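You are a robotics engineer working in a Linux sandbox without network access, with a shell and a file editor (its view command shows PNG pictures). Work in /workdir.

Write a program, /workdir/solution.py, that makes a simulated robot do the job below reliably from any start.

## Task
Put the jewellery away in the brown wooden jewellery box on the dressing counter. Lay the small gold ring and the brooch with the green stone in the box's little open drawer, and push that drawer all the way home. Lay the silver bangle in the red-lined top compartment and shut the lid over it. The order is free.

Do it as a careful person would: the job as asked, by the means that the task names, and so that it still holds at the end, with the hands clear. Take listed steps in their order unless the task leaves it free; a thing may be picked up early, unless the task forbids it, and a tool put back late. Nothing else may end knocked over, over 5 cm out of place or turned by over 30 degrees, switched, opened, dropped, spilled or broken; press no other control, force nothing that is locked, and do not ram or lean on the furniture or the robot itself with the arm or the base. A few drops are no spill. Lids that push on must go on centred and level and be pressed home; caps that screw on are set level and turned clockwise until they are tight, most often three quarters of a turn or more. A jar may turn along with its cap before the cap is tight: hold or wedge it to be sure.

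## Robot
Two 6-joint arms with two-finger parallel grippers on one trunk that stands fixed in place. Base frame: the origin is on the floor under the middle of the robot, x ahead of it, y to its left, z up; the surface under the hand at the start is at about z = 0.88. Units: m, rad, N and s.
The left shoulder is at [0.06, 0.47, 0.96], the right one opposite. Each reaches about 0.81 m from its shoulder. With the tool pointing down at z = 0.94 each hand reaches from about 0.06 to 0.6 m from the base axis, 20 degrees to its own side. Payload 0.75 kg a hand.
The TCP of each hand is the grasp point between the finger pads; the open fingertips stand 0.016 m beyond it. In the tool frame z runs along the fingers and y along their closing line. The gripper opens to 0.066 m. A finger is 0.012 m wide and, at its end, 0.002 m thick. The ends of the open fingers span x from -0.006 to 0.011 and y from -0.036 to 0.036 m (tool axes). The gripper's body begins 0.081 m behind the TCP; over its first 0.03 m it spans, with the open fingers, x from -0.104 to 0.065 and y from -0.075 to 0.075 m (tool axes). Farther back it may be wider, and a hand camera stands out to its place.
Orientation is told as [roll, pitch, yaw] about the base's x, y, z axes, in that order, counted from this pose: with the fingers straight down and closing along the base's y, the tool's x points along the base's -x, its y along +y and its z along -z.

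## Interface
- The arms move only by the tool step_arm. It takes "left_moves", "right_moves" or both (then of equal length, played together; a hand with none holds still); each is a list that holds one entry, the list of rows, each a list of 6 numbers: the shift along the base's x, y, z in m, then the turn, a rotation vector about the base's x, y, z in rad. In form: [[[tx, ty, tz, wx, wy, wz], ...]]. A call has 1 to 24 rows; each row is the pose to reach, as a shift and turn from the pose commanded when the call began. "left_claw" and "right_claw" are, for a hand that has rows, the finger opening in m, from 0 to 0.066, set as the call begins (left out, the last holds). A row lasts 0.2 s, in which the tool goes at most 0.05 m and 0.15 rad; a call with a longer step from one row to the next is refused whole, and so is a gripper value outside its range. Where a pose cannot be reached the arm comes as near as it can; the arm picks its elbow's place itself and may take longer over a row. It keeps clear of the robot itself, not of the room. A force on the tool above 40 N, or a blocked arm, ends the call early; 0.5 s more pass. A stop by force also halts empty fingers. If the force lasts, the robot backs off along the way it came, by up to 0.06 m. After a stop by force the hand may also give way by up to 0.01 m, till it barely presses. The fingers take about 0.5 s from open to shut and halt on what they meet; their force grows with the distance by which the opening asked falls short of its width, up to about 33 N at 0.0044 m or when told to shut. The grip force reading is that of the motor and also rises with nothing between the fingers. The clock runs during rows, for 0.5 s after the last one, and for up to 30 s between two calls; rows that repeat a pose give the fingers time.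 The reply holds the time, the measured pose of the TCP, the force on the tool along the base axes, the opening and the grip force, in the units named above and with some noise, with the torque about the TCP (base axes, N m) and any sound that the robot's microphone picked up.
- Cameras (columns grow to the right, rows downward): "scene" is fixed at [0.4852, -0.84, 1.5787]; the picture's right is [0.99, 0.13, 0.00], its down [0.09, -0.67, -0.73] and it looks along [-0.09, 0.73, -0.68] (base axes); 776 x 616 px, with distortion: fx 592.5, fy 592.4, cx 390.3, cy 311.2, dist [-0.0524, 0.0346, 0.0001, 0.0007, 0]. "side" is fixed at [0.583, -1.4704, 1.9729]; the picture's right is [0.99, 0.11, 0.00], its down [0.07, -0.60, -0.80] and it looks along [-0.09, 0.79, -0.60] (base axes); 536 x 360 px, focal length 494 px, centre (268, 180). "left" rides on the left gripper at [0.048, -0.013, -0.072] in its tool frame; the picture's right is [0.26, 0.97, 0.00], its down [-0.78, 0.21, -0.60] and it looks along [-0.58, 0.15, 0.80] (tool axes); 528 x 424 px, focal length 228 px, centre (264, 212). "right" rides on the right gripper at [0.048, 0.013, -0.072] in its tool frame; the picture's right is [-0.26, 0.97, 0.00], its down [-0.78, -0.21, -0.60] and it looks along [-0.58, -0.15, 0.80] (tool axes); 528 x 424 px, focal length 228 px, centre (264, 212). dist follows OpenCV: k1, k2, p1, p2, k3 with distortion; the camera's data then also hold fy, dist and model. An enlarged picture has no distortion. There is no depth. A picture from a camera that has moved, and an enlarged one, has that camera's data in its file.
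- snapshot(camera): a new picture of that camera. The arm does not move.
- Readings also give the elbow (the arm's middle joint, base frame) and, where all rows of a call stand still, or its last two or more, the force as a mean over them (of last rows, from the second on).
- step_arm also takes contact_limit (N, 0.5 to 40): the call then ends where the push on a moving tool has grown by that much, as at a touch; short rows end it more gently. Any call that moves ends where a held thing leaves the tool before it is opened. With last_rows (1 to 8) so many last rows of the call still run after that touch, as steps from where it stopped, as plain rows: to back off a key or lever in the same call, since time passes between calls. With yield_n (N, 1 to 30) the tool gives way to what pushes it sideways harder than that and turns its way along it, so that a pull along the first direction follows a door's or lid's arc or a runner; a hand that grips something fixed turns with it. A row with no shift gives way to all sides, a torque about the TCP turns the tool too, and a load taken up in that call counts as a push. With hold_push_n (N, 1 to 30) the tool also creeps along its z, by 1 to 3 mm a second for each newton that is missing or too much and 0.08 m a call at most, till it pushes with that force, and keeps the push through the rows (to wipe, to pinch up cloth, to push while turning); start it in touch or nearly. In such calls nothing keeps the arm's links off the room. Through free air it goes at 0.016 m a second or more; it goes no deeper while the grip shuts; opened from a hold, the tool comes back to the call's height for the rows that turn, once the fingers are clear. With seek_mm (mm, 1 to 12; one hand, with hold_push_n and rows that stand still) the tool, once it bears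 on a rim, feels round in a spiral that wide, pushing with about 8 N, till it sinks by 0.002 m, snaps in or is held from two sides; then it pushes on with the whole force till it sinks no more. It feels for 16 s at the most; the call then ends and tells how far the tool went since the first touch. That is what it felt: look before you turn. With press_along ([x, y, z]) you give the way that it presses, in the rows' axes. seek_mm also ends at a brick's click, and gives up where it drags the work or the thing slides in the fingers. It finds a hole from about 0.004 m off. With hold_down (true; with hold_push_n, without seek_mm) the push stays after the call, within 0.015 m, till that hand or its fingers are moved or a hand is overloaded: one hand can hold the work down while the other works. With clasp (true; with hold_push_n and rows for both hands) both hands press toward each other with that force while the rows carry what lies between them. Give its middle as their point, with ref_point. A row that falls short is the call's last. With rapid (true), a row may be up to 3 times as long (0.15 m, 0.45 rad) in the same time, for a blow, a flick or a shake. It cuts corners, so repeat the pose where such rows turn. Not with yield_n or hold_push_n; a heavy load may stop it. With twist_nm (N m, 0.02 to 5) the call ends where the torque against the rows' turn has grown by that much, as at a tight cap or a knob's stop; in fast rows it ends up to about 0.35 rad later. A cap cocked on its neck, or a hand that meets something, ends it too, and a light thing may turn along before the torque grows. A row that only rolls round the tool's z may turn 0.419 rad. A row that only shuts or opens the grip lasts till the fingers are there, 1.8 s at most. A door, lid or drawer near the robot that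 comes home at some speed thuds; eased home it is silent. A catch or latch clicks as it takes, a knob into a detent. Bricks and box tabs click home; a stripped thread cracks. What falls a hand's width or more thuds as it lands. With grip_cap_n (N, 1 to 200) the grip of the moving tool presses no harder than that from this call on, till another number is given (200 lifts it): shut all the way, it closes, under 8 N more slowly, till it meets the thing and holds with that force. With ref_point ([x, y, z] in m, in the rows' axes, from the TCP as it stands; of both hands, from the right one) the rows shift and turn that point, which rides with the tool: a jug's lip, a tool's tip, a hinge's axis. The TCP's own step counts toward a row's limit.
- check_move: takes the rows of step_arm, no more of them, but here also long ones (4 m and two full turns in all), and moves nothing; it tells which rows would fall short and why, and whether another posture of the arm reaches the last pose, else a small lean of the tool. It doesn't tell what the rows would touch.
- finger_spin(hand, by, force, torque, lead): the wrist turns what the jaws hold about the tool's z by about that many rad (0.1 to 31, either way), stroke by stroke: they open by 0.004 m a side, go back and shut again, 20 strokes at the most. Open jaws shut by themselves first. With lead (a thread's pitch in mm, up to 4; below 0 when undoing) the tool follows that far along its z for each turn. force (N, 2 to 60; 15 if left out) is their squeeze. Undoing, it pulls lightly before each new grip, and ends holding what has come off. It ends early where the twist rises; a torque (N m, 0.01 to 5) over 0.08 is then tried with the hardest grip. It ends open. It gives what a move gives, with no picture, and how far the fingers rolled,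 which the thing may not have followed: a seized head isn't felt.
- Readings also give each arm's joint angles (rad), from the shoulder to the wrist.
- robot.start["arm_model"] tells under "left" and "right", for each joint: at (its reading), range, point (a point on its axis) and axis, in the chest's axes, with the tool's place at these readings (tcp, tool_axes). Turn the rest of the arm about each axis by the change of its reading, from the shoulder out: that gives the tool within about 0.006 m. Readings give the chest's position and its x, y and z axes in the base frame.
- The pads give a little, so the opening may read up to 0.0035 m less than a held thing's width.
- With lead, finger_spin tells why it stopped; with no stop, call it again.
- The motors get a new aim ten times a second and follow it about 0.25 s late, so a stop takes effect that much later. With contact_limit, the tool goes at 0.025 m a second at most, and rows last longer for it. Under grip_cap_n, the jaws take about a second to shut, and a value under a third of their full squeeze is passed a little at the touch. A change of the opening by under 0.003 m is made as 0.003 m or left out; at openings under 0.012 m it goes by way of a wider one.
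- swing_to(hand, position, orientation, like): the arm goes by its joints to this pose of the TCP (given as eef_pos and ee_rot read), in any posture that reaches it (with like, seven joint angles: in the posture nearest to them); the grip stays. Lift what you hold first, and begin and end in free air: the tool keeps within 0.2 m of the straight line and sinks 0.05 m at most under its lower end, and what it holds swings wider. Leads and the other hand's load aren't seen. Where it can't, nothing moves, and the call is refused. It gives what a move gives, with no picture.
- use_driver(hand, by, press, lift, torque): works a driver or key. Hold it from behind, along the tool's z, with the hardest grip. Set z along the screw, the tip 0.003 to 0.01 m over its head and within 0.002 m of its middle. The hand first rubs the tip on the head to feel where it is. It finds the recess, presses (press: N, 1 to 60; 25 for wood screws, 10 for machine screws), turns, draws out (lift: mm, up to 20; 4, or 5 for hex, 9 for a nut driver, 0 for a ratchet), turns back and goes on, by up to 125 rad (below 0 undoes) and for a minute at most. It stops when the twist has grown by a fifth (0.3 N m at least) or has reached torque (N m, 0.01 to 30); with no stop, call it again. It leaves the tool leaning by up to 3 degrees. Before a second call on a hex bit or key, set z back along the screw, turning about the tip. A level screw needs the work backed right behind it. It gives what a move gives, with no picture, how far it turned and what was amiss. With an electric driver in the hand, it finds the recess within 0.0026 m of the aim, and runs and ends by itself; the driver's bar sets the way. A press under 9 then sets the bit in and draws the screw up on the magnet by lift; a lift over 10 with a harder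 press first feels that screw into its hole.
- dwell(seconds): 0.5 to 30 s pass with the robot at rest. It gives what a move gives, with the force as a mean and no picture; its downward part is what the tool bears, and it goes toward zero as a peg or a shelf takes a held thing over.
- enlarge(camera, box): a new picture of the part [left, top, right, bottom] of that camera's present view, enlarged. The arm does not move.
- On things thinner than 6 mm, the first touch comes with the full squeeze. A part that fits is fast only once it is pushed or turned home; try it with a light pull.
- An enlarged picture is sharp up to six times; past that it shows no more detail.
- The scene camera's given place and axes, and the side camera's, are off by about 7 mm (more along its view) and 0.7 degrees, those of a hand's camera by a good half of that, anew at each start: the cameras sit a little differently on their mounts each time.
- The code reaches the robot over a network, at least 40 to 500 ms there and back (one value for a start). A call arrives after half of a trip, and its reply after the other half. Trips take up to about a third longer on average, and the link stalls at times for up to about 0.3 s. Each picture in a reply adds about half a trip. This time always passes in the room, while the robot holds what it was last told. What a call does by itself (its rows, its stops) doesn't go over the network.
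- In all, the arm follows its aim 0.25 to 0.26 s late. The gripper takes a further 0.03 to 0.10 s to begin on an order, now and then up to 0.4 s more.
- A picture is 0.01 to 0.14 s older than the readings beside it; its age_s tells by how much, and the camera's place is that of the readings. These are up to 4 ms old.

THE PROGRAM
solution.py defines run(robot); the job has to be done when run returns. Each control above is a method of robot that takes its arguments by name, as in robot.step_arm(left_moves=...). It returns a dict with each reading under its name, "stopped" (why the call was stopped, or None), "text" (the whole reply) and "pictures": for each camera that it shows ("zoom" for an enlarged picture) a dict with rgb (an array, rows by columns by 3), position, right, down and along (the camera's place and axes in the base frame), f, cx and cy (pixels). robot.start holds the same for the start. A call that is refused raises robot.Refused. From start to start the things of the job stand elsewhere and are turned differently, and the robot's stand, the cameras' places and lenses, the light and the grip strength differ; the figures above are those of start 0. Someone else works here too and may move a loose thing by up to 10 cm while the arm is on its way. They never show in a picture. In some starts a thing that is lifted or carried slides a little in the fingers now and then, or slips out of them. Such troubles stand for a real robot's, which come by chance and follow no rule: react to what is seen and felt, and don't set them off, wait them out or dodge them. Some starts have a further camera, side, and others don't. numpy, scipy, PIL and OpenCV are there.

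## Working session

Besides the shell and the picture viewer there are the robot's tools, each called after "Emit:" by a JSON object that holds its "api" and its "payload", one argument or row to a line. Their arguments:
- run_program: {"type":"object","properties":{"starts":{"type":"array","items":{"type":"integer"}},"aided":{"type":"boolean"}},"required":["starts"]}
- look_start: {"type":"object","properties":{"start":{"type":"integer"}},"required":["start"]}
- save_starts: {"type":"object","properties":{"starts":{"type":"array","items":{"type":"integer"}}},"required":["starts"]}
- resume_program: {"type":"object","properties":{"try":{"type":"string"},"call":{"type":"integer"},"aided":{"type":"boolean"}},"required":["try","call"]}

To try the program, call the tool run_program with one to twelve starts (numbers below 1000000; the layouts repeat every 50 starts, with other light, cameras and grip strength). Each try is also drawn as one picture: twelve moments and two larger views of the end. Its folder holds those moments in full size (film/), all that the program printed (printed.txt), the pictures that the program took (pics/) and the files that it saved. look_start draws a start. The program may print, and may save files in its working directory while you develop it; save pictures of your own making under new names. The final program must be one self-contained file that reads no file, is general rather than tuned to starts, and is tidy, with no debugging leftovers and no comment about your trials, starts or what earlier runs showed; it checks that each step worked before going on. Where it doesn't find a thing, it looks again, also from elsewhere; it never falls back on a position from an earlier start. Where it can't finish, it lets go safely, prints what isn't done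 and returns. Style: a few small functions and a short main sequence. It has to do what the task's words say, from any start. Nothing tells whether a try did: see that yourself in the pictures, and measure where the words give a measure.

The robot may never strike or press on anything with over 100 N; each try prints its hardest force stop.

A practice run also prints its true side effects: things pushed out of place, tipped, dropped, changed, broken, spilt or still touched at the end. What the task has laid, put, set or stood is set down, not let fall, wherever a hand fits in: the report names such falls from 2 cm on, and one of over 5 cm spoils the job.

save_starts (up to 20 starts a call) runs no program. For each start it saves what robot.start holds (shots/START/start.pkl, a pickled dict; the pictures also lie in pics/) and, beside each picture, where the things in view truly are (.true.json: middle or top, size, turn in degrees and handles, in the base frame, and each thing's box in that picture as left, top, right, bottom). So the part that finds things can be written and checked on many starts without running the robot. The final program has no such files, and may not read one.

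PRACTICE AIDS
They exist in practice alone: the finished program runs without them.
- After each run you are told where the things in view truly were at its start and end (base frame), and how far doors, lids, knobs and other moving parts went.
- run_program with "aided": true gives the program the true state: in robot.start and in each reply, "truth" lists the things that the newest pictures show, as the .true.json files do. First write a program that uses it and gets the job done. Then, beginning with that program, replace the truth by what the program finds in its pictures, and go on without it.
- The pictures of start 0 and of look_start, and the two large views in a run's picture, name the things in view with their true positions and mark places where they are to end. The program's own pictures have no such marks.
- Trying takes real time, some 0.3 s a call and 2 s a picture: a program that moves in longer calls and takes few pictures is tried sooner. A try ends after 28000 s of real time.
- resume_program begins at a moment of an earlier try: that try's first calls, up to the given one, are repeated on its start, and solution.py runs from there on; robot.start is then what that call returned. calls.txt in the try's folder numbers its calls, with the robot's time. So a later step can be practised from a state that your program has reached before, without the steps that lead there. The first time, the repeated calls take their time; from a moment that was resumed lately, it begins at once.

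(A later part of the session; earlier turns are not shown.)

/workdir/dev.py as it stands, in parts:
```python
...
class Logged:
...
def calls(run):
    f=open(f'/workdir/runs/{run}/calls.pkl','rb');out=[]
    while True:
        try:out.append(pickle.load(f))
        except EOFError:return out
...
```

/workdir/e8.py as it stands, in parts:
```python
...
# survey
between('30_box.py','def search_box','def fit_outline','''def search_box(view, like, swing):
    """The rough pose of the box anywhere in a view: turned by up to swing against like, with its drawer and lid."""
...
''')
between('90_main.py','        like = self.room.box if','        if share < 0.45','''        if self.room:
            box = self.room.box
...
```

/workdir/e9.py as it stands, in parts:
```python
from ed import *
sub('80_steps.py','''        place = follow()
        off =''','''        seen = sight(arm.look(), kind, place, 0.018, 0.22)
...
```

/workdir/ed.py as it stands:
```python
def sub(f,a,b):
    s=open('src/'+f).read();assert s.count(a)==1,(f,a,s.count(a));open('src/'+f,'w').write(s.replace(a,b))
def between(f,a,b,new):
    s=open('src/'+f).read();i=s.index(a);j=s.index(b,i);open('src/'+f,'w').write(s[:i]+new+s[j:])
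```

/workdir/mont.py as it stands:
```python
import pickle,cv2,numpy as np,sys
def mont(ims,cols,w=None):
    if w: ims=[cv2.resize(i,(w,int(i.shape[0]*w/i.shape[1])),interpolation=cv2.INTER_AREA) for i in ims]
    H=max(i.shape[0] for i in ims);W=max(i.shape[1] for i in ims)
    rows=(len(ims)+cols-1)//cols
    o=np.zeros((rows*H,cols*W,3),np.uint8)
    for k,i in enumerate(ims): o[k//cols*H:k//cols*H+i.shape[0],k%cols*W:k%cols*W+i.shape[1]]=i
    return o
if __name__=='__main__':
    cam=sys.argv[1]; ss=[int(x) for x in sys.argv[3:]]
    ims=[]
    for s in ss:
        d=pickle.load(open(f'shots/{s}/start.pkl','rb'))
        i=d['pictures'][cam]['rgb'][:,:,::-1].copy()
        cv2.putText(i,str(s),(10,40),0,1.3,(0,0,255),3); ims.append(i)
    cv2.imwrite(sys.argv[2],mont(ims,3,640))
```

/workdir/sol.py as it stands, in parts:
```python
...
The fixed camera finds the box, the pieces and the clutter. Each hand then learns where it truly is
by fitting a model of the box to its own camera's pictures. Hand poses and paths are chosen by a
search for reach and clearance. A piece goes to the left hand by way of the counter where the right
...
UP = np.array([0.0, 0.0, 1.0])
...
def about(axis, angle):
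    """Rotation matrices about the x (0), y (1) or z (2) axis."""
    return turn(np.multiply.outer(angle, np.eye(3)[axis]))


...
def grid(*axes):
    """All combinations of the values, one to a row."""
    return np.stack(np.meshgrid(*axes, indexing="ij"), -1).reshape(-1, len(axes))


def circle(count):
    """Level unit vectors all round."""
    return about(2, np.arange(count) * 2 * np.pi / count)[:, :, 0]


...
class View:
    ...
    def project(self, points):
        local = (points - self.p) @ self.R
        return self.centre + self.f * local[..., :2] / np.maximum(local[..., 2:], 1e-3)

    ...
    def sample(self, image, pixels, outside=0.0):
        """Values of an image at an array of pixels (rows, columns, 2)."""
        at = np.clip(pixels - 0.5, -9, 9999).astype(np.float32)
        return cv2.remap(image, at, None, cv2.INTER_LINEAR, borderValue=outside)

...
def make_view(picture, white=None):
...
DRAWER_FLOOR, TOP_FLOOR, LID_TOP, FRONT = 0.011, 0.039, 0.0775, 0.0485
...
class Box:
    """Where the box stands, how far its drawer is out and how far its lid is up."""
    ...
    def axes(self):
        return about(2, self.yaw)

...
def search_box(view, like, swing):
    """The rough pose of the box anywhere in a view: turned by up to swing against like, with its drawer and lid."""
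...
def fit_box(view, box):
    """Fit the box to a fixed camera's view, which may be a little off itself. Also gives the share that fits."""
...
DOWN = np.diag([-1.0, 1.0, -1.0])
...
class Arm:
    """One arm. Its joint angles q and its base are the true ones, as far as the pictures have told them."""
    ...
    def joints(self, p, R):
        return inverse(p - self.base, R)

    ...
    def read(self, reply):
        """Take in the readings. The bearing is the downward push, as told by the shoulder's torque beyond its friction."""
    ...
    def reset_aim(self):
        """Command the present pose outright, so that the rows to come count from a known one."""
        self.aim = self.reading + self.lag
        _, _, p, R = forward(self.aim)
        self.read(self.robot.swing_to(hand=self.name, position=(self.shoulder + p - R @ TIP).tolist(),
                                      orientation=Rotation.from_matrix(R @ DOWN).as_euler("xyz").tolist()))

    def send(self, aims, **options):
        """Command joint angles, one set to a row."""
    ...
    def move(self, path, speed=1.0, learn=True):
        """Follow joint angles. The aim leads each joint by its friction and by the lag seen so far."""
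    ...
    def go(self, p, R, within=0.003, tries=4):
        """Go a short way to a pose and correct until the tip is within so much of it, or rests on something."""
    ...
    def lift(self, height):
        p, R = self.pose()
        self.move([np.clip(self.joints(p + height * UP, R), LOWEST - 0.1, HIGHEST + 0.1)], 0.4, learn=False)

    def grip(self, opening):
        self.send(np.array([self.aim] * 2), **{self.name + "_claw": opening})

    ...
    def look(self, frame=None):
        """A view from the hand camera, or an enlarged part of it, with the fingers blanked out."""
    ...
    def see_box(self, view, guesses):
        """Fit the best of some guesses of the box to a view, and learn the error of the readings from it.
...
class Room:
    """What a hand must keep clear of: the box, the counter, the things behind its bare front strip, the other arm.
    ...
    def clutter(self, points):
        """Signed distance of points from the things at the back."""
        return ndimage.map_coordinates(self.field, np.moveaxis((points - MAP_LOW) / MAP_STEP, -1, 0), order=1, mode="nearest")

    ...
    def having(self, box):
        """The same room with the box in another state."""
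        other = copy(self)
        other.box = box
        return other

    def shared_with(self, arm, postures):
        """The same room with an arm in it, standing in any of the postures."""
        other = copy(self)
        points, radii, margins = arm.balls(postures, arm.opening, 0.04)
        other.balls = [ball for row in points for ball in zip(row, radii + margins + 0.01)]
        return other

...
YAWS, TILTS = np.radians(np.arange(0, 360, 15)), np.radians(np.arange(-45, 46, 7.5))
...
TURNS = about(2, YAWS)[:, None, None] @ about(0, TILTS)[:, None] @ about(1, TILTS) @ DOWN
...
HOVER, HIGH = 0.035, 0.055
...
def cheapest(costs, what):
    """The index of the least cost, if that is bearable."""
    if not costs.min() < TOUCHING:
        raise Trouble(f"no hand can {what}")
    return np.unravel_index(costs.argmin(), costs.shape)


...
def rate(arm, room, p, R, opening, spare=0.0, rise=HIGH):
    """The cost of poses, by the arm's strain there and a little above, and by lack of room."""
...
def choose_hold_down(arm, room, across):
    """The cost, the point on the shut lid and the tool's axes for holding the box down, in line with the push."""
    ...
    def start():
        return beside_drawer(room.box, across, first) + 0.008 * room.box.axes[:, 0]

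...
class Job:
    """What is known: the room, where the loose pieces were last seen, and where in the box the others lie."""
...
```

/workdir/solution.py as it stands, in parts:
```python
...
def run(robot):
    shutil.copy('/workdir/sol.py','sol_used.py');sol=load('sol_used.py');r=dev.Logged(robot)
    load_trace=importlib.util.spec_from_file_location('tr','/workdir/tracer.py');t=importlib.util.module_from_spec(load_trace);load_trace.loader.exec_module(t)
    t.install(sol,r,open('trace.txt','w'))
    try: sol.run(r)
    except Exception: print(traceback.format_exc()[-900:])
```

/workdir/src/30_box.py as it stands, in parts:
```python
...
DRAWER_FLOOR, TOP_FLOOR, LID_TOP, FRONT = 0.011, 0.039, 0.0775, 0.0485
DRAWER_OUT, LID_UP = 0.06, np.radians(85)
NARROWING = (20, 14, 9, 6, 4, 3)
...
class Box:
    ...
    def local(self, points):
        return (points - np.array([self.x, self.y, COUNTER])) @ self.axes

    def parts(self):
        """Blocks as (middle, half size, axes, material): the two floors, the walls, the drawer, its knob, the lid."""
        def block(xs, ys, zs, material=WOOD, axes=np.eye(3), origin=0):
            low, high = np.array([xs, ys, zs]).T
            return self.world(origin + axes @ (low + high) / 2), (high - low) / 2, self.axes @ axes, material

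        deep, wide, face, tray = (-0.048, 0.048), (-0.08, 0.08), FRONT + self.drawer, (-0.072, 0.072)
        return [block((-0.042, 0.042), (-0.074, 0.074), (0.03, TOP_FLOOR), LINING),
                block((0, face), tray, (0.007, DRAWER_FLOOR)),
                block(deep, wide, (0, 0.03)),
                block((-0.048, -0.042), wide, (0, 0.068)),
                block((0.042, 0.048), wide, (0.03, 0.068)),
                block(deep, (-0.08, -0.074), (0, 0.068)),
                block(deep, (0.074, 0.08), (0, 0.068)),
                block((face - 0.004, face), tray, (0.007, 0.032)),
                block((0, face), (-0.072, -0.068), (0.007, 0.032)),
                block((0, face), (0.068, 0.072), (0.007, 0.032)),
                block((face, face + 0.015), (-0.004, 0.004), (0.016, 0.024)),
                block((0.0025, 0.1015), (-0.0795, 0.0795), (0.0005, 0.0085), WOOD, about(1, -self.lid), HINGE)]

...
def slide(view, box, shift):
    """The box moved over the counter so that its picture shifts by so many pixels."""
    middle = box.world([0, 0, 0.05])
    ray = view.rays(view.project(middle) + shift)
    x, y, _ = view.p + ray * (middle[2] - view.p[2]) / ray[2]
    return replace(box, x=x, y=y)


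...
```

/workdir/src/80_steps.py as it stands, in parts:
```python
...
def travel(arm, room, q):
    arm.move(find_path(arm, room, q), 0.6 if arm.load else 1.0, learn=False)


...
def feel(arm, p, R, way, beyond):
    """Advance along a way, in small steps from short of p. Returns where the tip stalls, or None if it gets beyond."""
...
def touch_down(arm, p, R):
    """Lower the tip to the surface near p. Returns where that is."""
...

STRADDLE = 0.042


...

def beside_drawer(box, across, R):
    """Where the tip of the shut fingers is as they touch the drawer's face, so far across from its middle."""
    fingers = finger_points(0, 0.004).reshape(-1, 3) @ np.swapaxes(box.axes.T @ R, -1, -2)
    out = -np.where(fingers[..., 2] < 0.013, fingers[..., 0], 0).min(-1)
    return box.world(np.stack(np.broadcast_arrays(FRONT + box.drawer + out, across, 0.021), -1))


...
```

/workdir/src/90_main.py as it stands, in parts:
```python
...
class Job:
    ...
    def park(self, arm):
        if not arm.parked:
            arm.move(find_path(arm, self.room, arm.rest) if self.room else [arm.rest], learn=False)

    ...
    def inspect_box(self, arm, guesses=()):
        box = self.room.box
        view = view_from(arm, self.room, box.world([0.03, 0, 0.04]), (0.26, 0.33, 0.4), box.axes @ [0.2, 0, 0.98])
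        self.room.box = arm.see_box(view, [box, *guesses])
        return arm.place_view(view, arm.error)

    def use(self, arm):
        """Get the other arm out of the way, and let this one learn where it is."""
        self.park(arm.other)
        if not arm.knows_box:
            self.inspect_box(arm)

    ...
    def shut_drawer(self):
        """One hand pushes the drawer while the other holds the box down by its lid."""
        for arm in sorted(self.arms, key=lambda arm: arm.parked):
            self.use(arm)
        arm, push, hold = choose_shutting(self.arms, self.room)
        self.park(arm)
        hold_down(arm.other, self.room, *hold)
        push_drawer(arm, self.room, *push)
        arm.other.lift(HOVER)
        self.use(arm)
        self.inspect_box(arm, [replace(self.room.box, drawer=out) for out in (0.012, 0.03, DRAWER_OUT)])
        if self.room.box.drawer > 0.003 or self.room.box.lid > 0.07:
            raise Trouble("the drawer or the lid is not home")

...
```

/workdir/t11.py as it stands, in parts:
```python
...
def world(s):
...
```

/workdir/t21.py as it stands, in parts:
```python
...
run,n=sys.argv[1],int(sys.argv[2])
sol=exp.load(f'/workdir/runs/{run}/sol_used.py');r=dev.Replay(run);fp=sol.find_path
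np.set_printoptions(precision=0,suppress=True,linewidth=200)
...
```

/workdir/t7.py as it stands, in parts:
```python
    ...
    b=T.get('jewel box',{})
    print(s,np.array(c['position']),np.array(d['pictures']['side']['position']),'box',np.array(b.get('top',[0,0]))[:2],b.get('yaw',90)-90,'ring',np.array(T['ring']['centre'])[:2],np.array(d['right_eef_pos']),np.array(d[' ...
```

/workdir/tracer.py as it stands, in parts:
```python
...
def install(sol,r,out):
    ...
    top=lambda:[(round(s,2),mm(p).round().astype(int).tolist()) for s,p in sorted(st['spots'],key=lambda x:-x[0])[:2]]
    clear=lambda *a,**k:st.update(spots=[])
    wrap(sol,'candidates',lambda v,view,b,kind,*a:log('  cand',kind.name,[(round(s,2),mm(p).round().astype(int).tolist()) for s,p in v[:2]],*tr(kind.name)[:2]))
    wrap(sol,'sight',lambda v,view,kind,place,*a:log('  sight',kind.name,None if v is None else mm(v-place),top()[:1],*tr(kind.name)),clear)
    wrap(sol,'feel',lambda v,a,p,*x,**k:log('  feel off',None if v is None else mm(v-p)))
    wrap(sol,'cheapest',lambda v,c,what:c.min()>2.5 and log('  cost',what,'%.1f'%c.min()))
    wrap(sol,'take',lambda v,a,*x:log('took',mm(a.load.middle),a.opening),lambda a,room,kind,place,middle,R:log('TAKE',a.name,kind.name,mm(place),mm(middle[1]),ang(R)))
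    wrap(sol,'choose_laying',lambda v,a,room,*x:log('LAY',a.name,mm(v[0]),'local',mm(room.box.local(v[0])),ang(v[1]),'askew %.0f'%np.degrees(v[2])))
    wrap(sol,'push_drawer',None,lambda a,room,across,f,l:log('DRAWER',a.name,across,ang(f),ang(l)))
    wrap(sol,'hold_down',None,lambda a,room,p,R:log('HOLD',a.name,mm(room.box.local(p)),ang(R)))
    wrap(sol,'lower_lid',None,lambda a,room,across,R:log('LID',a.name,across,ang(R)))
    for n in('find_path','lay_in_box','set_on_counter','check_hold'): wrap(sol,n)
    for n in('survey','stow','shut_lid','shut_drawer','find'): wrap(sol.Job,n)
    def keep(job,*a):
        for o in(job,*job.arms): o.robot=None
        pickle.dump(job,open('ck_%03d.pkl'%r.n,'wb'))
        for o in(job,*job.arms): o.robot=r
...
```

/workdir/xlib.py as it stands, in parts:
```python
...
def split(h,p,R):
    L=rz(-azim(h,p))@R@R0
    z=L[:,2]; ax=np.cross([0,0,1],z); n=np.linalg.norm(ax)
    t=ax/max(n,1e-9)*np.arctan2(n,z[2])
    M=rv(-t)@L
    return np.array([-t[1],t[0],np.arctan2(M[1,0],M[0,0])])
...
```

```bash
cd /workdir && cat > t27.py <<'E'
import sys,dev,numpy as np
np.set_printoptions(precision=1,suppress=True,linewidth=200)
run,a,b=sys.argv[1],int(sys.argv[2]),int(sys.argv[3])
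c=dev.calls(run)
for n in range(a,b+1):
    name,kw,o=c[n]
    if isinstance(o,dict) and 'clock' in o:
        print(n,name[:4],[k[0] for k in kw if 'moves' in k],*[x for h in('right','left') for x in (h[0],np.array(o[h+'_eef_pos'])*1e3,np.array(o[h+'_contact_force']))],[l for l in o['text'].split('\n') if l.startswith('heard')])
E
python3 t27.py 012_start16 200 218; python3 t27.py 012_start15 252 268;python3 t27.py 012_start12 272 289
```

```text
200 step ['r'] r [292.5 -59.9 976.4] [ 8.1 10.8 17.1] l [ 185.8  623.  1145.2] [0.6 0.9 0.1] []
201 step ['r'] r [292.5 -60.  976.4] [ 6.2  9.3 18.9] l [ 185.8  623.  1145.2] [-0.7 -0.7  0. ] []
202 step ['l'] r [292.5 -60.  976.4] [ 6.4  8.6 18.5] l [ 185.8  622.9 1145.4] [-1.4 -0.3 -3. ] []
203 step ['l'] r [292.4 -60.  976.4] [ 2.3  3.1 15.4] l [403.6 277.8 994.2] [ 0.6 -2.2  7.8] []
204 step ['l'] r [292.4 -60.  976.4] [ 2.8  3.1 14.4] l [263.9  75.9 945.8] [-2.7 14.1  0.2] []
206 step ['l'] r [292.4 -60.  976.4] [ 2.6  2.2 14.4] l [273.5  76.7 921.8] [-0.8 -4.2  6.1] []
207 step ['l'] r [292.4 -60.  976.4] [ 2.1  1.2 14.3] l [273.9  77.4 919.9] [-2. -2.  6.] []
208 step ['l'] r [292.4 -60.  976.4] [ 1.7  1.4 14.3] l [274.4  78.5 899.4] [-0.8 -3.7  6.1] []
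209 step ['l'] r [292.5 -60.1 976.4] [ 0.4  0.5 13.2] l [271.   21.4 897.6] [-4.9 20.5  3.2] []
210 step ['l'] r [292.4 -60.  976.4] [ 1.4  0.6 13. ] l [270.3  21.2 895.4] [-0.4 -4.5  4.3] []
211 step ['l'] r [292.5 -60.1 976.4] [ 1.2 -0.2 13.7] l [270.2  20.9 895. ] [-4.2 23.8  1. ] []
212 step ['l'] r [293.1 -60.3 976.5] [ 1.6 -0.2 14.3] l [270.2  19.2 895. ] [-4.2 25.7  1.5] []
213 step ['l'] r [293.5 -60.7 976.5] [ 1.1 -1.4 12.7] l [270.3  16.5 895. ] [-6.6 25.1  0.9] []
214 step ['l'] r [293.9 -60.9 976.5] [-0.5 -2.7 13.3] l [270.2  13.2 894.8] [-7.7 26.3  3.5] []
215 step ['l'] r [294.3 -61.3 976.5] [ 1.9 -0.5 10.4] l [270.3   9.7 894.7] [-3.7 25.8  2.1] []
216 step ['l'] r [294.3 -61.8 976.6] [ 0.4 -3.5 11.3] l [270.1   6.3 894.4] [-5.  26.4  0.1] []
217 step ['l'] r [294.3 -61.6 976.6] [ 0.3 -2.4 12.4] l [271.5  25.9 929.1] [ 0.2  0.4 -9.9] []
218 step ['r'] r [ 293.4  -60.1 1010.2] [ 0.  -0.7 -8.9] l [271.5  25.3 930.4] [ 0.8 -3.  -7.8] []
252 step ['r'] r [262.   25.9 973.2] [ 3.3 10.4 16.3] l [ 194.3  635.6 1148.6] [3.5 3.3 1.9] []
253 step ['r'] r [262.   25.9 973.1] [ 4.   8.  18.9] l [ 194.3  635.6 1148.7] [3.2 3.6 1.8] []
254 step ['l'] r [262.   25.9 973.1] [ 4.2  7.3 18. ] l [ 194.4  635.3 1148.6] [2.4 4.6 3.9] []
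255 step ['l'] r [262.   25.9 973.1] [ 1.1  2.8 14.3] l [312.5 287.8 991.5] [ 0.2 -2.5  6.9] []
256 step ['l'] r [262.   25.9 973.2] [ 1.3  2.5 15.3] l [210.2 171.9 956. ] [-2.6 12.  -0.4] []
258 step ['l'] r [262.   25.9 973.2] [ 0.7  1.  13.9] l [212.9 168.4 925.5] [ 0.2 -3.5  6.4] []
259 step ['l'] r [261.9  25.9 973.2] [ 0.6  0.9 13.2] l [212.8 168.  905.7] [-1.9 -5.2  6.8] []
260 step ['l'] r [262.   25.9 973.2] [ 0.7 -0.1 12.4] l [212.9 108.4 904. ] [-1.4 17.6  3.2] []
261 step ['l'] r [261.9  26.  973.2] [ 0.8  0.4 11.7] l [211.8 108.1 904.7] [  1.1 -15.7  -3.9] []
262 step ['l'] r [262.   25.9 973.2] [ 0.2 -0.8 12.6] l [211.9 106.1 906.2] [-2.6 20.7  2.3] []
263 step ['l'] r [262.1  25.9 973.1] [-0.1 -1.2 11.4] l [211.8 106.  906. ] [-4.5 26.4  5. ] []
264 step ['l'] r [262.7  25.7 973.4] [-0.2 -1.3 14.8] l [211.6 101.6 905.2] [-4.5 22.2  3.7] []
265 step ['l'] r [263.2  25.5 973.4] [ 0.6 -0.5  8.1] l [211.2  98.4 905. ] [-2.8 22.6  2.3] []
266 step ['l'] r [263.7  25.5 973.4] [ 1.  -0.3  9. ] l [211.4  94.7 904.6] [-3.  20.7  2.8] []
267 step ['l'] r [264.   25.3 973.4] [-0.8 -2.2 10.6] l [211.4  91.7 904.6] [-2.9 22.6  2.2] []
268 step ['l'] r [263.9  25.5 973.2] [ 1.4 -1.9 11. ] l [213.  112.2 941.9] [-0.2  2.8 -9.8] []
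272 step ['r'] r [345.8  19.9 973. ] [ 4.2  9.  16. ] l [ 180.9  630.  1144.7] [4.  3.2 2.4] []
273 step ['l'] r [345.8  19.9 973. ] [ 2.8  7.7 15.4] l [ 181.   629.8 1144.7] [1.8 4.4 2.7] []
274 step ['l'] r [345.8  19.9 973. ] [ 2.   5.5 13.5] l [445.5 112.1 950.3] [-10.5   8.    1.7] []
276 step ['l'] r [345.8  19.9 973. ] [ 2.4  4.8 12.9] l [442.9 109.6 925.6] [3.2 0.6 6.4] []
277 step ['l'] r [345.8  19.9 973. ] [ 1.9  5.  13.9] l [440.1 109.1 922.5] [ 4.8 -1.   3.3] []
278 step ['l'] r [345.8  19.9 973. ] [ 1.4  4.4 13.2] l [438.8 108.7 907.2] [ 2.9 -0.3  5.4] []
279 step ['l'] r [345.7  19.9 973.1] [ 0.   3.2 13.9] l [392.6  85.8 903.2] [16.7 -8.9 -6.1] []
280 step ['l'] r [345.7  19.9 973.1] [ 0.2  3.5 11.4] l [392.2  85.8 903.3] [17.5 -9.9 -5.4] []
281 step ['l'] r [345.7  19.9 973.1] [ 1.4  2.7 12. ] l [391.8  85.8 903.3] [13.  -7.6 -6.1] []
282 step ['l'] r [345.7  19.8 973.1] [ 2.   1.6 12.3] l [391.   85.4 903.6] [ -0.5   4.7 -10.5] []
283 step ['l'] r [345.7  19.8 973. ] [ 1.7  2.5 13.1] l [389.7  84.2 903.8] [ 3.9  5.5 -9.7] []
284 step ['l'] r [345.7  19.8 973.1] [ 0.5  2.3 11.6] l [386.7  82.1 904. ] [16.7 -6.7 -6.5] []
285 step ['l'] r [345.7  19.8 973.1] [ 0.4  1.4 11.5] l [383.6  80.4 903.9] [17.5 -8.  -6.9] []
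286 step ['l'] r [345.6  19.9 973.1] [ 1.8  0.8 11.3] l [381.7  80.1 904. ] [16.8 -5.8 -5.8] []
287 step ['l'] r [345.6  19.9 973.1] [-0.2  1.7 12.1] l [381.7  80.1 904. ] [14.4 -4.3 -8.4] []
288 step ['l'] r [345.6  19.8 973.1] [-0.4  0.5 12.5] l [381.8  80.2 904.1] [18.  -2.2 -7.8] []
289 step ['l'] r [345.7  19.9 973.1] [ 0.   1.9 11.3] l [390.8  82.1 939.4] [ 0.2 -0.2 -8.3] []
```

```bash
cd /workdir
cat > devsol.py <<'E'
import sys,shutil,importlib.util,pickle,glob; sys.path.insert(0,'/workdir')
import dev,traceback
def load(path):
    sp=importlib.util.spec_from_file_location('sol',path);m=importlib.util.module_from_spec(sp);sys.modules['sol']=m;sp.loader.exec_module(m);return m
def resume(sol,r):
    """find the checkpoint whose readings are those of robot.start"""
    import numpy as np
    for line in open('/workdir/resume.txt'):
        run,n=line.split();o=dev.calls(run)[int(n)][2]
        if abs(o['clock']-r.start['clock'])<3 and np.abs(np.array(o['left_eef_pos'])-r.start['left_eef_pos']).max()<.003 and np.abs(np.array(o['right_eef_pos'])-r.start['right_eef_pos']).max()<.003: break
    else: raise Exception('no checkpoint')
    cks=sorted(glob.glob(f'/workdir/runs/{run}/ck_*.pkl'));f=f'/workdir/runs/{run}/ck_{int(n):03d}.pkl';job=pickle.load(open(f,'rb'))
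    for o in(job,*job.arms): o.robot=r
    skip=[cks.index(f)];att=job.attempt;reset=sol.Arm.reset_aim;sol.Arm.reset_aim=lambda a:None
    def attempt(self,step):
        skip[0]-=1
        if skip[0]>=0: return True
        sol.Arm.reset_aim=reset;return real(self,step)
    real=sol.Job.attempt;sol.Job.attempt=attempt;cls=sol.Job
    cls.__new__=lambda c,*a:job;cls.__init__=lambda *a:None
def run(robot):
    shutil.copy('/workdir/sol.py','sol_used.py');sol=load('sol_used.py');r=dev.Logged(robot)
    load_trace=importlib.util.spec_from_file_location('tr','/workdir/tracer.py');t=importlib.util.module_from_spec(load_trace);load_trace.loader.exec_module(t)
    t.install(sol,r,open('trace.txt','w'))
    try:
        if robot.start['clock']>1: resume(sol,r)
        sol.run(r)
    except Exception: print(traceback.format_exc()[-900:])
E
cp -r src src_v4; for s in 1 12 15 16 29 38; do ls runs/012_start$s/ck_* | tail -2 | head -1; done | sed 's/runs\///; s/\/ck_/ /; s/.pkl//' > resume.txt; cat resume.txt; cat ed.py; head -3 runs/012_start16/calls.txt; grep -n -E '^ *(18[7-9]|190)\b' runs/012_start16/calls.txt | cut -c1-150
```

```text
012_start1 271
012_start12 259
012_start15 241
012_start16 188
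012_start29 251
012_start38 212
def sub(f,a,b):
    s=open('src/'+f).read();assert s.count(a)==1,(f,a,s.count(a));open('src/'+f,'w').write(s.replace(a,b))
def between(f,a,b,new):
    s=open('src/'+f).read();i=s.index(a);j=s.index(b,i);open('src/'+f,'w').write(s[:i]+new+s[j:])
1 1.3 s swing_to
2 2.2 s swing_to
3 5.1 s step_arm
187:187 281.9 s snapshot
188:188 283.1 s enlarge
189:189 289.0 s step_arm
190:190 291.5 s step_arm
```

```bash
cd /workdir && cat > t28.py <<'E'
from t11 import *
KNOB=.015
def at_knob(box,R):
    out=box.axes[:,0]
    return box.world([FRONT+box.drawer+KNOB,0,.02])+.008*R[...,2]+(np.abs(out@R)@[.008,.0055,0])[...,None]*out
def ch(arm,room):
    box=room.box;R=TURNS.reshape(-1,3,3)
    st,en=(rate(arm,room.having(replace(box,drawer=d-KNOB)),at_knob(replace(box,drawer=d),R),R,0) for d in(box.drawer,0))
    out=box.axes[:,0];edge=4*(out@R)[:,0]**2+2*(1+R[:,2,2])
    one=st+en+edge;k=one.argmin()
    costs=en+.5*np.minimum(st,10)+edge;last=costs.argmin()
    first=(st+edge+(Rotation.from_matrix(R@R[last].T).magnitude()/.4)**2).argmin()
    return (one[k],R[k],en[k]),(en[last]+st[first]+edge[last],R[first],R[last],en[last])
def desc(box,R):
    l=box.axes.T@R;return 'lean %d side %d edge %.1f'%(np.degrees(np.arcsin(-l[0,2])),np.degrees(np.arcsin(l[1,2])),abs(l[0,0]))
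for s in eval(sys.argv[1]):
    arms,room,pieces=world(s);room.box.lid=0;box=room.box;o=[]
    for a in arms:
        A,B=ch(a,room)
        if np.isfinite(B[0]):
            q=np.array([a.joints(at_knob(replace(box,drawer=d),R),R) for d,R in((.06,B[1]),(0,B[2]))])
            more,hold=choose_hold_down(a.other,room.shared_with(a,q),0)
        else: more=0
        o.append((B[0]+more,'%s one %.1f two %.1f end %.1f hold %.1f %s'%(a.name[0],A[0],B[0],B[3],more,desc(box,B[2]))))
    o.sort();print(s,'(%d %d %d)'%(box.x*1e3,box.y*1e3,np.degrees(box.yaw)%360),o[0][1],'|',o[1][1][:38],flush=True)
E
(python3 t28.py "range(0,20)" > /tmp/a.txt & python3 t28.py "range(20,40)" > /tmp/b.txt; wait); cat /tmp/a.txt /tmp/b.txt
```

```text
0 (396 30 224) r one 0.2 two 0.2 end 0.0 hold 0.2 lean 22 side 0 edge 0.0 | l one 0.5 two 0.4 end 0.0 hold 1.3 lea
1 (359 191 163) l one 0.7 two 0.6 end 0.0 hold 1.4 lean 25 side -31 edge 0.0 | r one 12.5 two 4.3 end 2.3 hold 0.0 le
2 (403 242 206) r one 2.3 two 2.3 end 1.4 hold 0.0 lean 50 side -17 edge 0.0 | l one 0.2 two 0.2 end 0.0 hold 1952.3 
3 (325 153 237) r one 0.2 two 0.2 end 0.0 hold 0.2 lean 22 side -1 edge 0.1 | l one 0.2 two 0.2 end 0.0 hold 8.5 lea
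4 (330 144 100) l one 0.4 two 0.3 end 0.0 hold 0.4 lean 22 side 20 edge 0.1 | r one inf two inf end 1924.5 hold 0.0 
5 (327 -69 0) r one 198.6 two 4.1 end 0.1 hold 0.2 lean 21 side 15 edge 0.1 | l one 439.8 two 45.1 end 12.1 hold 1.3
6 (363 18 209) r one 0.2 two 0.2 end 0.0 hold 0.4 lean 22 side 0 edge 0.0 | l one 0.3 two 0.3 end 0.0 hold 2.0 lea
7 (310 154 16) l one 0.2 two 0.2 end 0.0 hold 0.4 lean 22 side 0 edge 0.0 | r one inf two 2526.0 end 785.9 hold 0.
8 (292 44 170) r one 0.2 two 0.2 end 0.0 hold 0.5 lean 22 side -5 edge 0.0 | l one 0.2 two 0.2 end 0.0 hold 0.6 lea
9 (409 207 214) r one 0.9 two 0.8 end 0.1 hold 0.0 lean 44 side -12 edge 0.1 | l one 0.2 two 0.2 end 0.0 hold 801.7 l
10 (291 143 6) l one 0.2 two 0.2 end 0.0 hold 0.3 lean 23 side -5 edge 0.1 | r one 707.2 two 120.7 end 111.4 hold 0
11 (342 34 45) l one 0.3 two 0.2 end 0.0 hold 0.2 lean 22 side -7 edge 0.0 | r one 3406.8 two 1364.8 end 779.4 hold
12 (361 -11 28) l one 355.1 two 129.2 end 0.0 hold 0.2 lean 25 side -17 edge 0.1 | r one 1572.9 two 621.0 end 311.6 hold 
13 (308 -44 64) l one 0.2 two 0.2 end 0.0 hold 0.2 lean 22 side -5 edge 0.0 | r one 897.8 two 225.4 end 202.9 hold 3
14 (353 -17 210) r one 0.2 two 0.2 end 0.0 hold 0.4 lean 22 side 0 edge 0.0 | l one 0.4 two 0.4 end 0.0 hold 0.2 lea
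15 (289 33 90) l one 0.2 two 0.2 end 0.0 hold 0.2 lean 22 side 7 edge 0.0 | r one 1493.4 two 396.7 end 341.8 hold 
16 (323 -56 86) l one 0.2 two 0.2 end 0.0 hold 0.2 lean 22 side 5 edge 0.0 | r one 300.2 two 11.9 end 7.7 hold 9.4 
17 (272 87 286) r one 0.2 two 0.2 end 0.0 hold 0.2 lean 22 side 0 edge 0.0 | l one 161.5 two 2.3 end 1.5 hold 793.5
18 (312 167 175) r one 0.6 two 0.6 end 0.0 hold 0.1 lean 23 side -33 edge 0.1 | l one 0.3 two 0.3 end 0.0 hold 1.2 lea
19 (319 173 347) l one 48.9 two 0.2 end 0.0 hold 0.7 lean 22 side 0 edge 0.0 | r one 552.6 two 24.8 end 17.5 hold 0.1
20 (412 192 201) r one 0.9 two 0.7 end 0.1 hold 0.0 lean 36 side -25 edge 0.0 | l one 0.2 two 0.2 end 0.0 hold 25.4 le
21 (282 69 109) l one 1.1 two 0.7 end 0.0 hold 0.1 lean 24 side 25 edge 0.0 | r one 1043.8 two 199.1 end 187.6 hold 
22 (314 184 32) l one 0.2 two 0.2 end 0.0 hold 0.5 lean 22 side 0 edge 0.0 | r one inf two inf end 3150.9 hold 0.0 
23 (316 173 67) l one 0.2 two 0.2 end 0.0 hold 0.4 lean 23 side 4 edge 0.1 | r one inf two inf end inf hold 0.0 lea
24 (273 68 327) r one 0.2 two 0.2 end 0.0 hold 0.1 lean 22 side 13 edge 0.0 | l one 79.4 two 1.3 end 0.6 hold 0.1 le
25 (347 171 216) r one 0.3 two 0.3 end 0.0 hold 0.1 lean 23 side -20 edge 0.0 | l one 0.2 two 0.2 end 0.0 hold 8.4 lea
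26 (323 -47 190) l one 0.2 two 0.2 end 0.0 hold 0.5 lean 23 side 13 edge 0.0 | r one 0.2 two 0.2 end 0.0 hold 0.6 lea
27 (344 94 158) l one 0.2 two 0.2 end 0.0 hold 0.6 lean 23 side -11 edge 0.1 | r one 0.6 two 0.6 end 0.0 hold 0.3 lea
28 (285 227 17) l one 0.2 two 0.2 end 0.0 hold 0.9 lean 22 side 0 edge 0.0 | r one inf two inf end inf hold 0.0 lea
29 (324 136 142) l one 1.4 two 0.9 end 0.1 hold 0.6 lean 22 side -27 edge 0.1 | r one 91.6 two 6.2 end 3.2 hold 0.0 le
30 (376 123 113) l one 0.4 two 0.3 end 0.0 hold 0.4 lean 23 side 12 edge 0.0 | r one inf two 3233.9 end 750.8 hold 1.
31 (337 158 348) l one 380.0 two 34.8 end 0.0 hold 1.1 lean 22 side -6 edge 0.0 | r one 802.6 two 195.5 end 70.4 hold 0.
32 (358 205 327) l one 323.3 two 80.1 end 0.4 hold 2.4 lean 21 side -8 edge 0.1 | r one 351.6 two 102.9 end 15.5 hold 0.
33 (293 87 243) r one 0.2 two 0.2 end 0.0 hold 0.2 lean 22 side 1 edge 0.1 | l one 0.4 two 0.4 end 0.0 hold 2.4 lea
34 (394 108 184) r one 0.3 two 0.3 end 0.0 hold 0.4 lean 22 side -20 edge 0.1 | l one 0.2 two 0.2 end 0.0 hold 1.3 lea
35 (362 93 291) r one 0.2 two 0.2 end 0.0 hold 0.1 lean 23 side 11 edge 0.1 | l one 426.9 two 35.3 end 34.0 hold 141
36 (305 111 22) l one 0.2 two 0.2 end 0.0 hold 0.2 lean 23 side -4 edge 0.1 | r one 2819.4 two 1092.2 end 424.3 hold
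37 (327 168 217) r one 0.3 two 0.3 end 0.0 hold 0.2 lean 23 side -12 edge 0.0 | l one 0.2 two 0.2 end 0.0 hold 4.3 lea
38 (352 8 101) l one 0.2 two 0.2 end 0.0 hold 0.2 lean 22 side 5 edge 0.0 | r one 673.6 two 81.2 end 79.3 hold 7.6
39 (294 83 299) r one 0.2 two 0.2 end 0.0 hold 0.2 lean 22 side 0 edge 0.0 | l one 346.1 two 31.8 end 27.0 hold 1.9
```

```bash
cd /workdir && cat > t29.py <<'E'
from sol import *
from t4 import load
from mont import mont
import sys
ims=[]
for s in eval(sys.argv[1]):
    d,T=load(s);view=make_view(d['pictures']['scene']);box,share=fit_box(view,search_box(view,Box(0,0,0),np.pi));room=Room(view,box)
    c=d['pictures']['scene'];K=lambda fy:np.array([[c['f'],0,c['cx']-.5],[0,fy,c['cy']-.5],[0,0,1]]);rgb=cv2.undistort(c['rgb'],K(c['fy']),c['dist'],None,K(c['f']))
    k=box.world([.1235,0,0]);y,x=np.meshgrid(np.arange(.17,-.17,-.001),np.arange(.15,-.15,-.001));P=k+np.dstack([x,y,0*x])
    im=view.sample(rgb,view.project(P))[:,:,::-1].copy();m=(room.clutter(P+.02*UP)<0).astype(np.uint8)
    cv2.drawContours(im,cv2.findContours(m,cv2.RETR_LIST,cv2.CHAIN_APPROX_NONE)[0],-1,(0,0,255),1);cv2.circle(im,(170,150),3,(255,0,0),-1)
    cv2.putText(im,'%d gap %d'%(s,1e3*room.clutter(k[None]+.02*UP)[0]),(3,290),0,.6,(255,0,0),2);ims.append(im)
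cv2.imwrite('v/a.png',mont(ims,3))
E
python3 t29.py "[12,31,32,5,19,7]"
```

```text
(no output)
```

View /workdir/v/a.png

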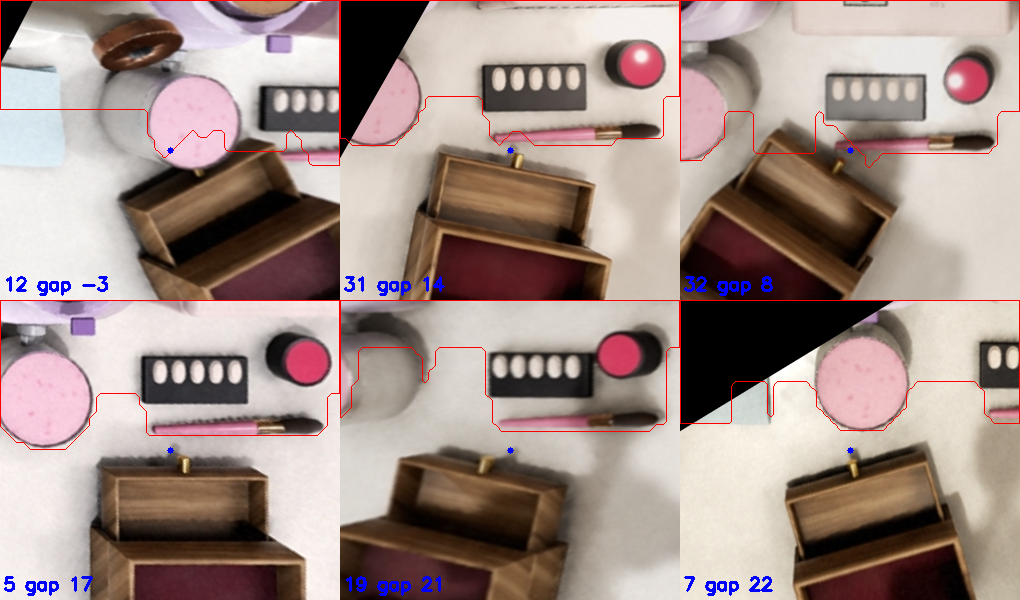

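```bash
cd /workdir && cat > /tmp/e.py <<'E'
from ed import *
s=open('src/80_steps.py').read();i=s.index('def beside_drawer')
open('src/80_steps.py','w').write(s[:i]+'''def at_drawer(box, out, spot, R):
    """Where the tip of the shut fingers is as their side touches a spot of the drawer, when that is so far out."""
    forth = box.axes[:, 0]
    thickness = np.abs(forth @ R) @ [0.008, 0.0055, 0]
    return box.world(spot + [FRONT + out, 0, 0]) + 0.008 * R[..., 2] + thickness[..., None] * forth


def choose_stroke(arm, room, start, end):
    """The cost of pushing the drawer from so far out to so far, and that stroke: its end, the spot, the tool's axes."""
    box, spots = room.box, PUSH_SPOTS[:None if end else 1, None]
    R = np.broadcast_to(TURNS.reshape(-1, 3, 3), (len(spots), TURNS.size // 9, 3, 3))
    costs = 30 * np.abs(spots[..., 1]) + 4 * (box.axes[:, 0] @ R)[..., 0] ** 2 + 2 * (1 + R[..., 2, 2])
    for out in (start + RUN_UP, end):
        costs += rate(arm, room.having(replace(box, drawer=out - KNOB)), at_drawer(box, out, spots, R), R, 0)
    spot, best = np.unravel_index(costs.argmin(), costs.shape)
    return costs.min(), (end, PUSH_SPOTS[spot], R[spot, best])


def choose_hold_down(arm, room):
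    """The cost of holding the box down, and how: the point on the shut lid and the tool's axes."""
    spots = grid([-0.028, 0, 0.028], np.linspace(-0.06, 0.06, 5), [LID_TOP])
    toward = np.arctan2(*(room.box.world(0 * UP) - arm.base)[1::-1])
    yaw, lean, spin = grid(toward + np.radians([-40, -20, 0, 20, 40]), np.radians(np.arange(0, 76, 12.5)), YAWS[::3]).T
    R = about(2, yaw) @ about(1, -lean) @ about(2, spin) @ DOWN
    p = room.box.world(spots)[:, None] + 0.005 * np.sin(lean)[:, None] * UP
    costs = rate(arm, room, p + 0.01 * UP, np.broadcast_to(R, p.shape + (3,)), 0) + 0.5 * lean ** 2
    costs += np.abs(spots[:, None]) @ [15, 35, 0]
    spot, best = np.unravel_index(costs.argmin(), costs.shape)
    return costs.min(), (p[spot, best], R[best])


def choose_shutting(arms, room):
    """The arm that pushes the drawer, its strokes, and how the other one holds the box."""
    box, options = room.box, []
    stops = [box.drawer, 0.025, 0] if box.drawer > 0.035 else [box.drawer, 0]
    for arm in arms:
        costs, strokes = zip(*[choose_stroke(arm, room, start, end) for start, end in zip(stops, stops[1:])])
        postures = np.array([arm.joints(at_drawer(box, *stroke), stroke[2]) for stroke in strokes])
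        more, hold = choose_hold_down(arm.other, room.shared_with(arm, postures))
        options.append((sum(costs) + more, arm, strokes, hold))
    return options[cheapest(np.array([option[0] for option in options]), "shut the drawer")[0]][1:]


def hold_down(arm, room, p, R):
    """Press the lid home with the shut fingers and keep pressing, so that the box cannot slide."""
    arm.grip(0.0)
    travel(arm, room, arm.joints(p + HOVER * UP, R))
    touch_down(arm, p, R)
    arm.send(np.array([arm.aim] * 12), hold_push_n=14, press_along=[0, 0, -1], hold_down=True)


def push_drawer(arm, room, end, spot, R):
    """Push the drawer in till it is so far out. The last stroke feels for the stop."""
    def tip(out):
        return at_drawer(room.box, out, spot, R)

    arm.grip(0.0)
    travel(arm, room, arm.joints(tip(room.box.drawer + RUN_UP) + (HOVER + 0.01) * UP, R))
    room.box = arm.see_box(arm.look(), [room.box])
    start = room.box.drawer + RUN_UP
    arm.go(tip(start) + 0.02 * UP, R)
    arm.go(tip(start), R)
    arm.move([arm.joints(tip(out), R) for out in np.linspace(start, max(end, 0.01), 5)], 0.1, learn=False)
    if not end:
        feel(arm, tip(0), R, -room.box.axes[:, 0], 0.007)
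    room.box = replace(room.box, drawer=end)
    arm.move([arm.joints(tip(end + 0.012) + z * UP, R) for z in (0, HOVER + 0.01)], 0.4, learn=False)
''')
sub('80_steps.py','STRADDLE = 0.042\n','''STRADDLE, RUN_UP = 0.042, 0.007
# Where the drawer may be pushed, from the middle of its face: on the knob's end, or beside the knob.
PUSH_SPOTS = np.r_[[[KNOB, 0, 0.02]], grid([0], [-0.055, -0.03, 0.03, 0.055], [0.028])]
''')
sub('30_box.py','DRAWER_OUT, LID_UP = 0.06, np.radians(85)','DRAWER_OUT, KNOB, LID_UP = 0.06, 0.015, np.radians(85)')
sub('30_box.py','(face, face + 0.015)','(face, face + KNOB)')
between('90_main.py','        arm, push, hold = choose_shutting','        if self.room.box.drawer > 0.003','''        arm, strokes, hold = choose_shutting(self.arms, self.room)
        self.park(arm)
        hold_down(arm.other, self.room, *hold)
        for stroke in strokes:
            push_drawer(arm, self.room, *stroke)
        arm.other.lift(HIGH)
        arm.other.reset_aim()
        self.use(arm)
        self.inspect_box(arm, [replace(self.room.box, drawer=out) for out in (0.012, 0.03, DRAWER_OUT)])
''')
E
python3 /tmp/e.py && sh build.sh && sed -i "s/lambda a,room,across,f,l:log('DRAWER',a.name,across,ang(f),ang(l))/lambda a,room,end,spot,R:log('DRAWER',a.name,end,mm(spot),ang(R))/" tracer.py && cat > t28.py <<'E'
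from t11 import *
def desc(box,R):
    l=box.axes.T@R;return 'lean %d side %d edge %.1f'%(np.degrees(np.arcsin(-l[0,2])),np.degrees(np.arcsin(l[1,2])),abs(l[0,0]))
C=[];ch=sol.cheapest
def c2(c,w): C.append(c.round(1));return ch(c,w)
sol.cheapest=c2
for s in eval(sys.argv[1]):
    arms,room,pieces=world(s);room.box.lid=0;box=room.box;t=time.time()
    try:
        a,strokes,hold=choose_shutting(arms,room)
        o=[a.name[0]]+['%d %s |'%(sp[1]*1e3,desc(box,R)) for e,sp,R in strokes]+[(box.local(hold[0])[:2]*1e3).round(),'lean %.0f'%np.degrees(np.arccos(-hold[1][2,2]))]
    except Trouble as e: o=[e]
    print(s,C[-1],*o,round(time.time()-t),flush=True)
E
(python3 t28.py "range(0,20)" > /tmp/a.txt & python3 t28.py "range(20,40)" > /tmp/b.txt; wait); cat /tmp/a.txt /tmp/b.txt
```

```text
0 [ 0.7 48.7] r 0 lean 0 side 0 edge 0.0 | 0 lean 22 side 0 edge 0.0 | [-28.   0.] lean 25 14
1 [6.9 2.8] l 0 lean 0 side -14 edge 0.0 | 0 lean 25 side -31 edge 0.0 | [-28.  30.] lean 63 9
2 [   3.6 2279.3] r 0 lean 50 side -17 edge 0.0 | 0 lean 50 side -17 edge 0.0 | [0. 0.] lean 0 7
3 [   0.5 2634.8] r 0 lean 14 side 0 edge 0.1 | 0 lean 22 side -1 edge 0.1 | [0. 0.] lean 38 14
4 [inf 1.1] l 0 lean 0 side 7 edge 0.1 | 0 lean 22 side 20 edge 0.1 | [-28.  -0.] lean 38 11
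5 [  2.7 120.6] r -30 lean 7 side 7 edge 0.0 | 0 lean 21 side 15 edge 0.1 | [0. 0.] lean 38 8
6 [ 0.7 94.1] r 0 lean 0 side 0 edge 0.0 | 0 lean 22 side 0 edge 0.0 | [-28.   0.] lean 25 12
7 [3357.7    0.9] l 0 lean 0 side 0 edge 0.0 | 0 lean 22 side 0 edge 0.0 | [-28.   0.] lean 38 7
8 [3.3 0.8] l 0 lean 0 side 0 edge 0.1 | 0 lean 22 side -5 edge 0.0 | [-28.  -0.] lean 38 11
9 [   1.4 1782.3] r 0 lean 37 side -12 edge 0.1 | 0 lean 44 side -12 edge 0.1 | [0. 0.] lean 0 11
10 [616.3   0.9] l 0 lean 0 side 0 edge 0.1 | 0 lean 23 side -5 edge 0.1 | [-28.  -0.] lean 38 7
11 [2975.8    0.7] l 0 lean 0 side 0 edge 0.0 | 0 lean 22 side 0 edge 0.0 | [-28.  -0.] lean 25 11
12 [1444.3    2.4] l 30 lean 10 side -12 edge 0.2 | 0 lean 19 side -25 edge 0.1 | [0. 0.] lean 25 9
13 [3259.2    0.7] l 0 lean 0 side 0 edge 0.1 | 0 lean 22 side -5 edge 0.0 | [-28.   0.] lean 25 15
14 [ 0.7 12.2] r 0 lean 0 side 0 edge 0.0 | 0 lean 22 side 0 edge 0.0 | [-28.   0.] lean 25 14
15 [1028.6    0.7] l 0 lean 0 side 0 edge 0.0 | 0 lean 22 side 0 edge 0.0 | [-28.   0.] lean 25 12
16 [192.2   0.7] l 0 lean 0 side 0 edge 0.1 | 0 lean 22 side 5 edge 0.0 | [-28.   0.] lean 25 14
17 [ 0.7 88.4] r 0 lean 0 side 0 edge 0.0 | 0 lean 22 side 0 edge 0.0 | [-28.  -0.] lean 25 15
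18 [1.3 2. ] r 0 lean 17 side -34 edge 0.0 | 0 lean 23 side -33 edge 0.1 | [0. 0.] lean 0 12
19 [168.2   2.3] l 0 lean 0 side 22 edge 0.0 | 0 lean 22 side -14 edge 0.1 | [-28.  -0.] lean 63 9
20 [  1.3 162.2] r 0 lean 24 side -29 edge 0.1 | 0 lean 30 side -27 edge 0.1 | [0. 0.] lean 0 13
21 [726.5   1.3] l 0 lean 0 side 7 edge 0.1 | 0 lean 24 side 25 edge 0.0 | [-28.  -0.] lean 25 11
22 [inf  1.] l 0 lean 0 side 0 edge 0.0 | 0 lean 22 side 0 edge 0.0 | [-28.   0.] lean 50 7
23 [inf 1.1] l 0 lean 0 side 0 edge 0.1 | 0 lean 23 side 4 edge 0.1 | [-28.   0.] lean 50 12
24 [ 0.7 13.6] r 0 lean 0 side 14 edge 0.1 | 0 lean 22 side 13 edge 0.0 | [-28.  -0.] lean 12 13
25 [  0.6 108.5] r 0 lean 23 side -12 edge 0.0 | 0 lean 23 side -20 edge 0.0 | [0. 0.] lean 25 11
26 [0.8 0.8] l 0 lean 8 side 14 edge 0.1 | 0 lean 23 side 13 edge 0.0 | [-28.   0.] lean 12 10
27 [1.4 1.1] l 0 lean 0 side 0 edge 0.1 | 0 lean 23 side -3 edge 0.1 | [-28.  -0.] lean 38 9
28 [inf 1.2] l 0 lean 0 side 0 edge 0.0 | 0 lean 22 side 0 edge 0.0 | [-28.  -0.] lean 63 7
29 [35.1  2. ] l 0 lean -5 side -15 edge 0.2 | 0 lean 22 side -27 edge 0.1 | [-28.  -0.] lean 50 12
30 [3110.1    1.1] l 0 lean 0 side 0 edge 0.1 | 0 lean 23 side 12 edge 0.0 | [-28.   0.] lean 38 10
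31 [386.1  13.6] l -30 lean 7 side -1 edge 0.2 | 0 lean 15 side -6 edge 0.0 | [-28.  -0.] lean 50 7
32 [91.9 13.7] l -30 lean 7 side 0 edge 0.1 | 0 lean 15 side 14 edge 0.0 | [ -0. -60.] lean 63 8
33 [ 0.7 11.2] r 0 lean 0 side 0 edge 0.1 | 0 lean 22 side 1 edge 0.1 | [-28.  -0.] lean 25 16
34 [1.  1.8] r 0 lean 15 side -21 edge 0.0 | 0 lean 22 side -20 edge 0.1 | [0. 0.] lean 38 13
35 [   0.5 1769.2] r 0 lean 9 side 13 edge 0.1 | 0 lean 23 side 11 edge 0.1 | [0. 0.] lean 25 10
36 [1638.     0.9] l 0 lean 0 side 0 edge 0.1 | 0 lean 23 side -4 edge 0.1 | [-28.  -0.] lean 38 11
37 [ 0.7 75. ] r 0 lean 16 side -13 edge 0.1 | 0 lean 23 side -12 edge 0.0 | [0. 0.] lean 38 13
38 [317.6   0.7] l 0 lean 0 side 0 edge 0.1 | 0 lean 22 side 5 edge 0.0 | [-28.   0.] lean 25 12
39 [  0.7 147.1] r 0 lean 0 side 7 edge 0.0 | 0 lean 22 side 0 edge 0.0 | [-28.   0.] lean 25 14
```

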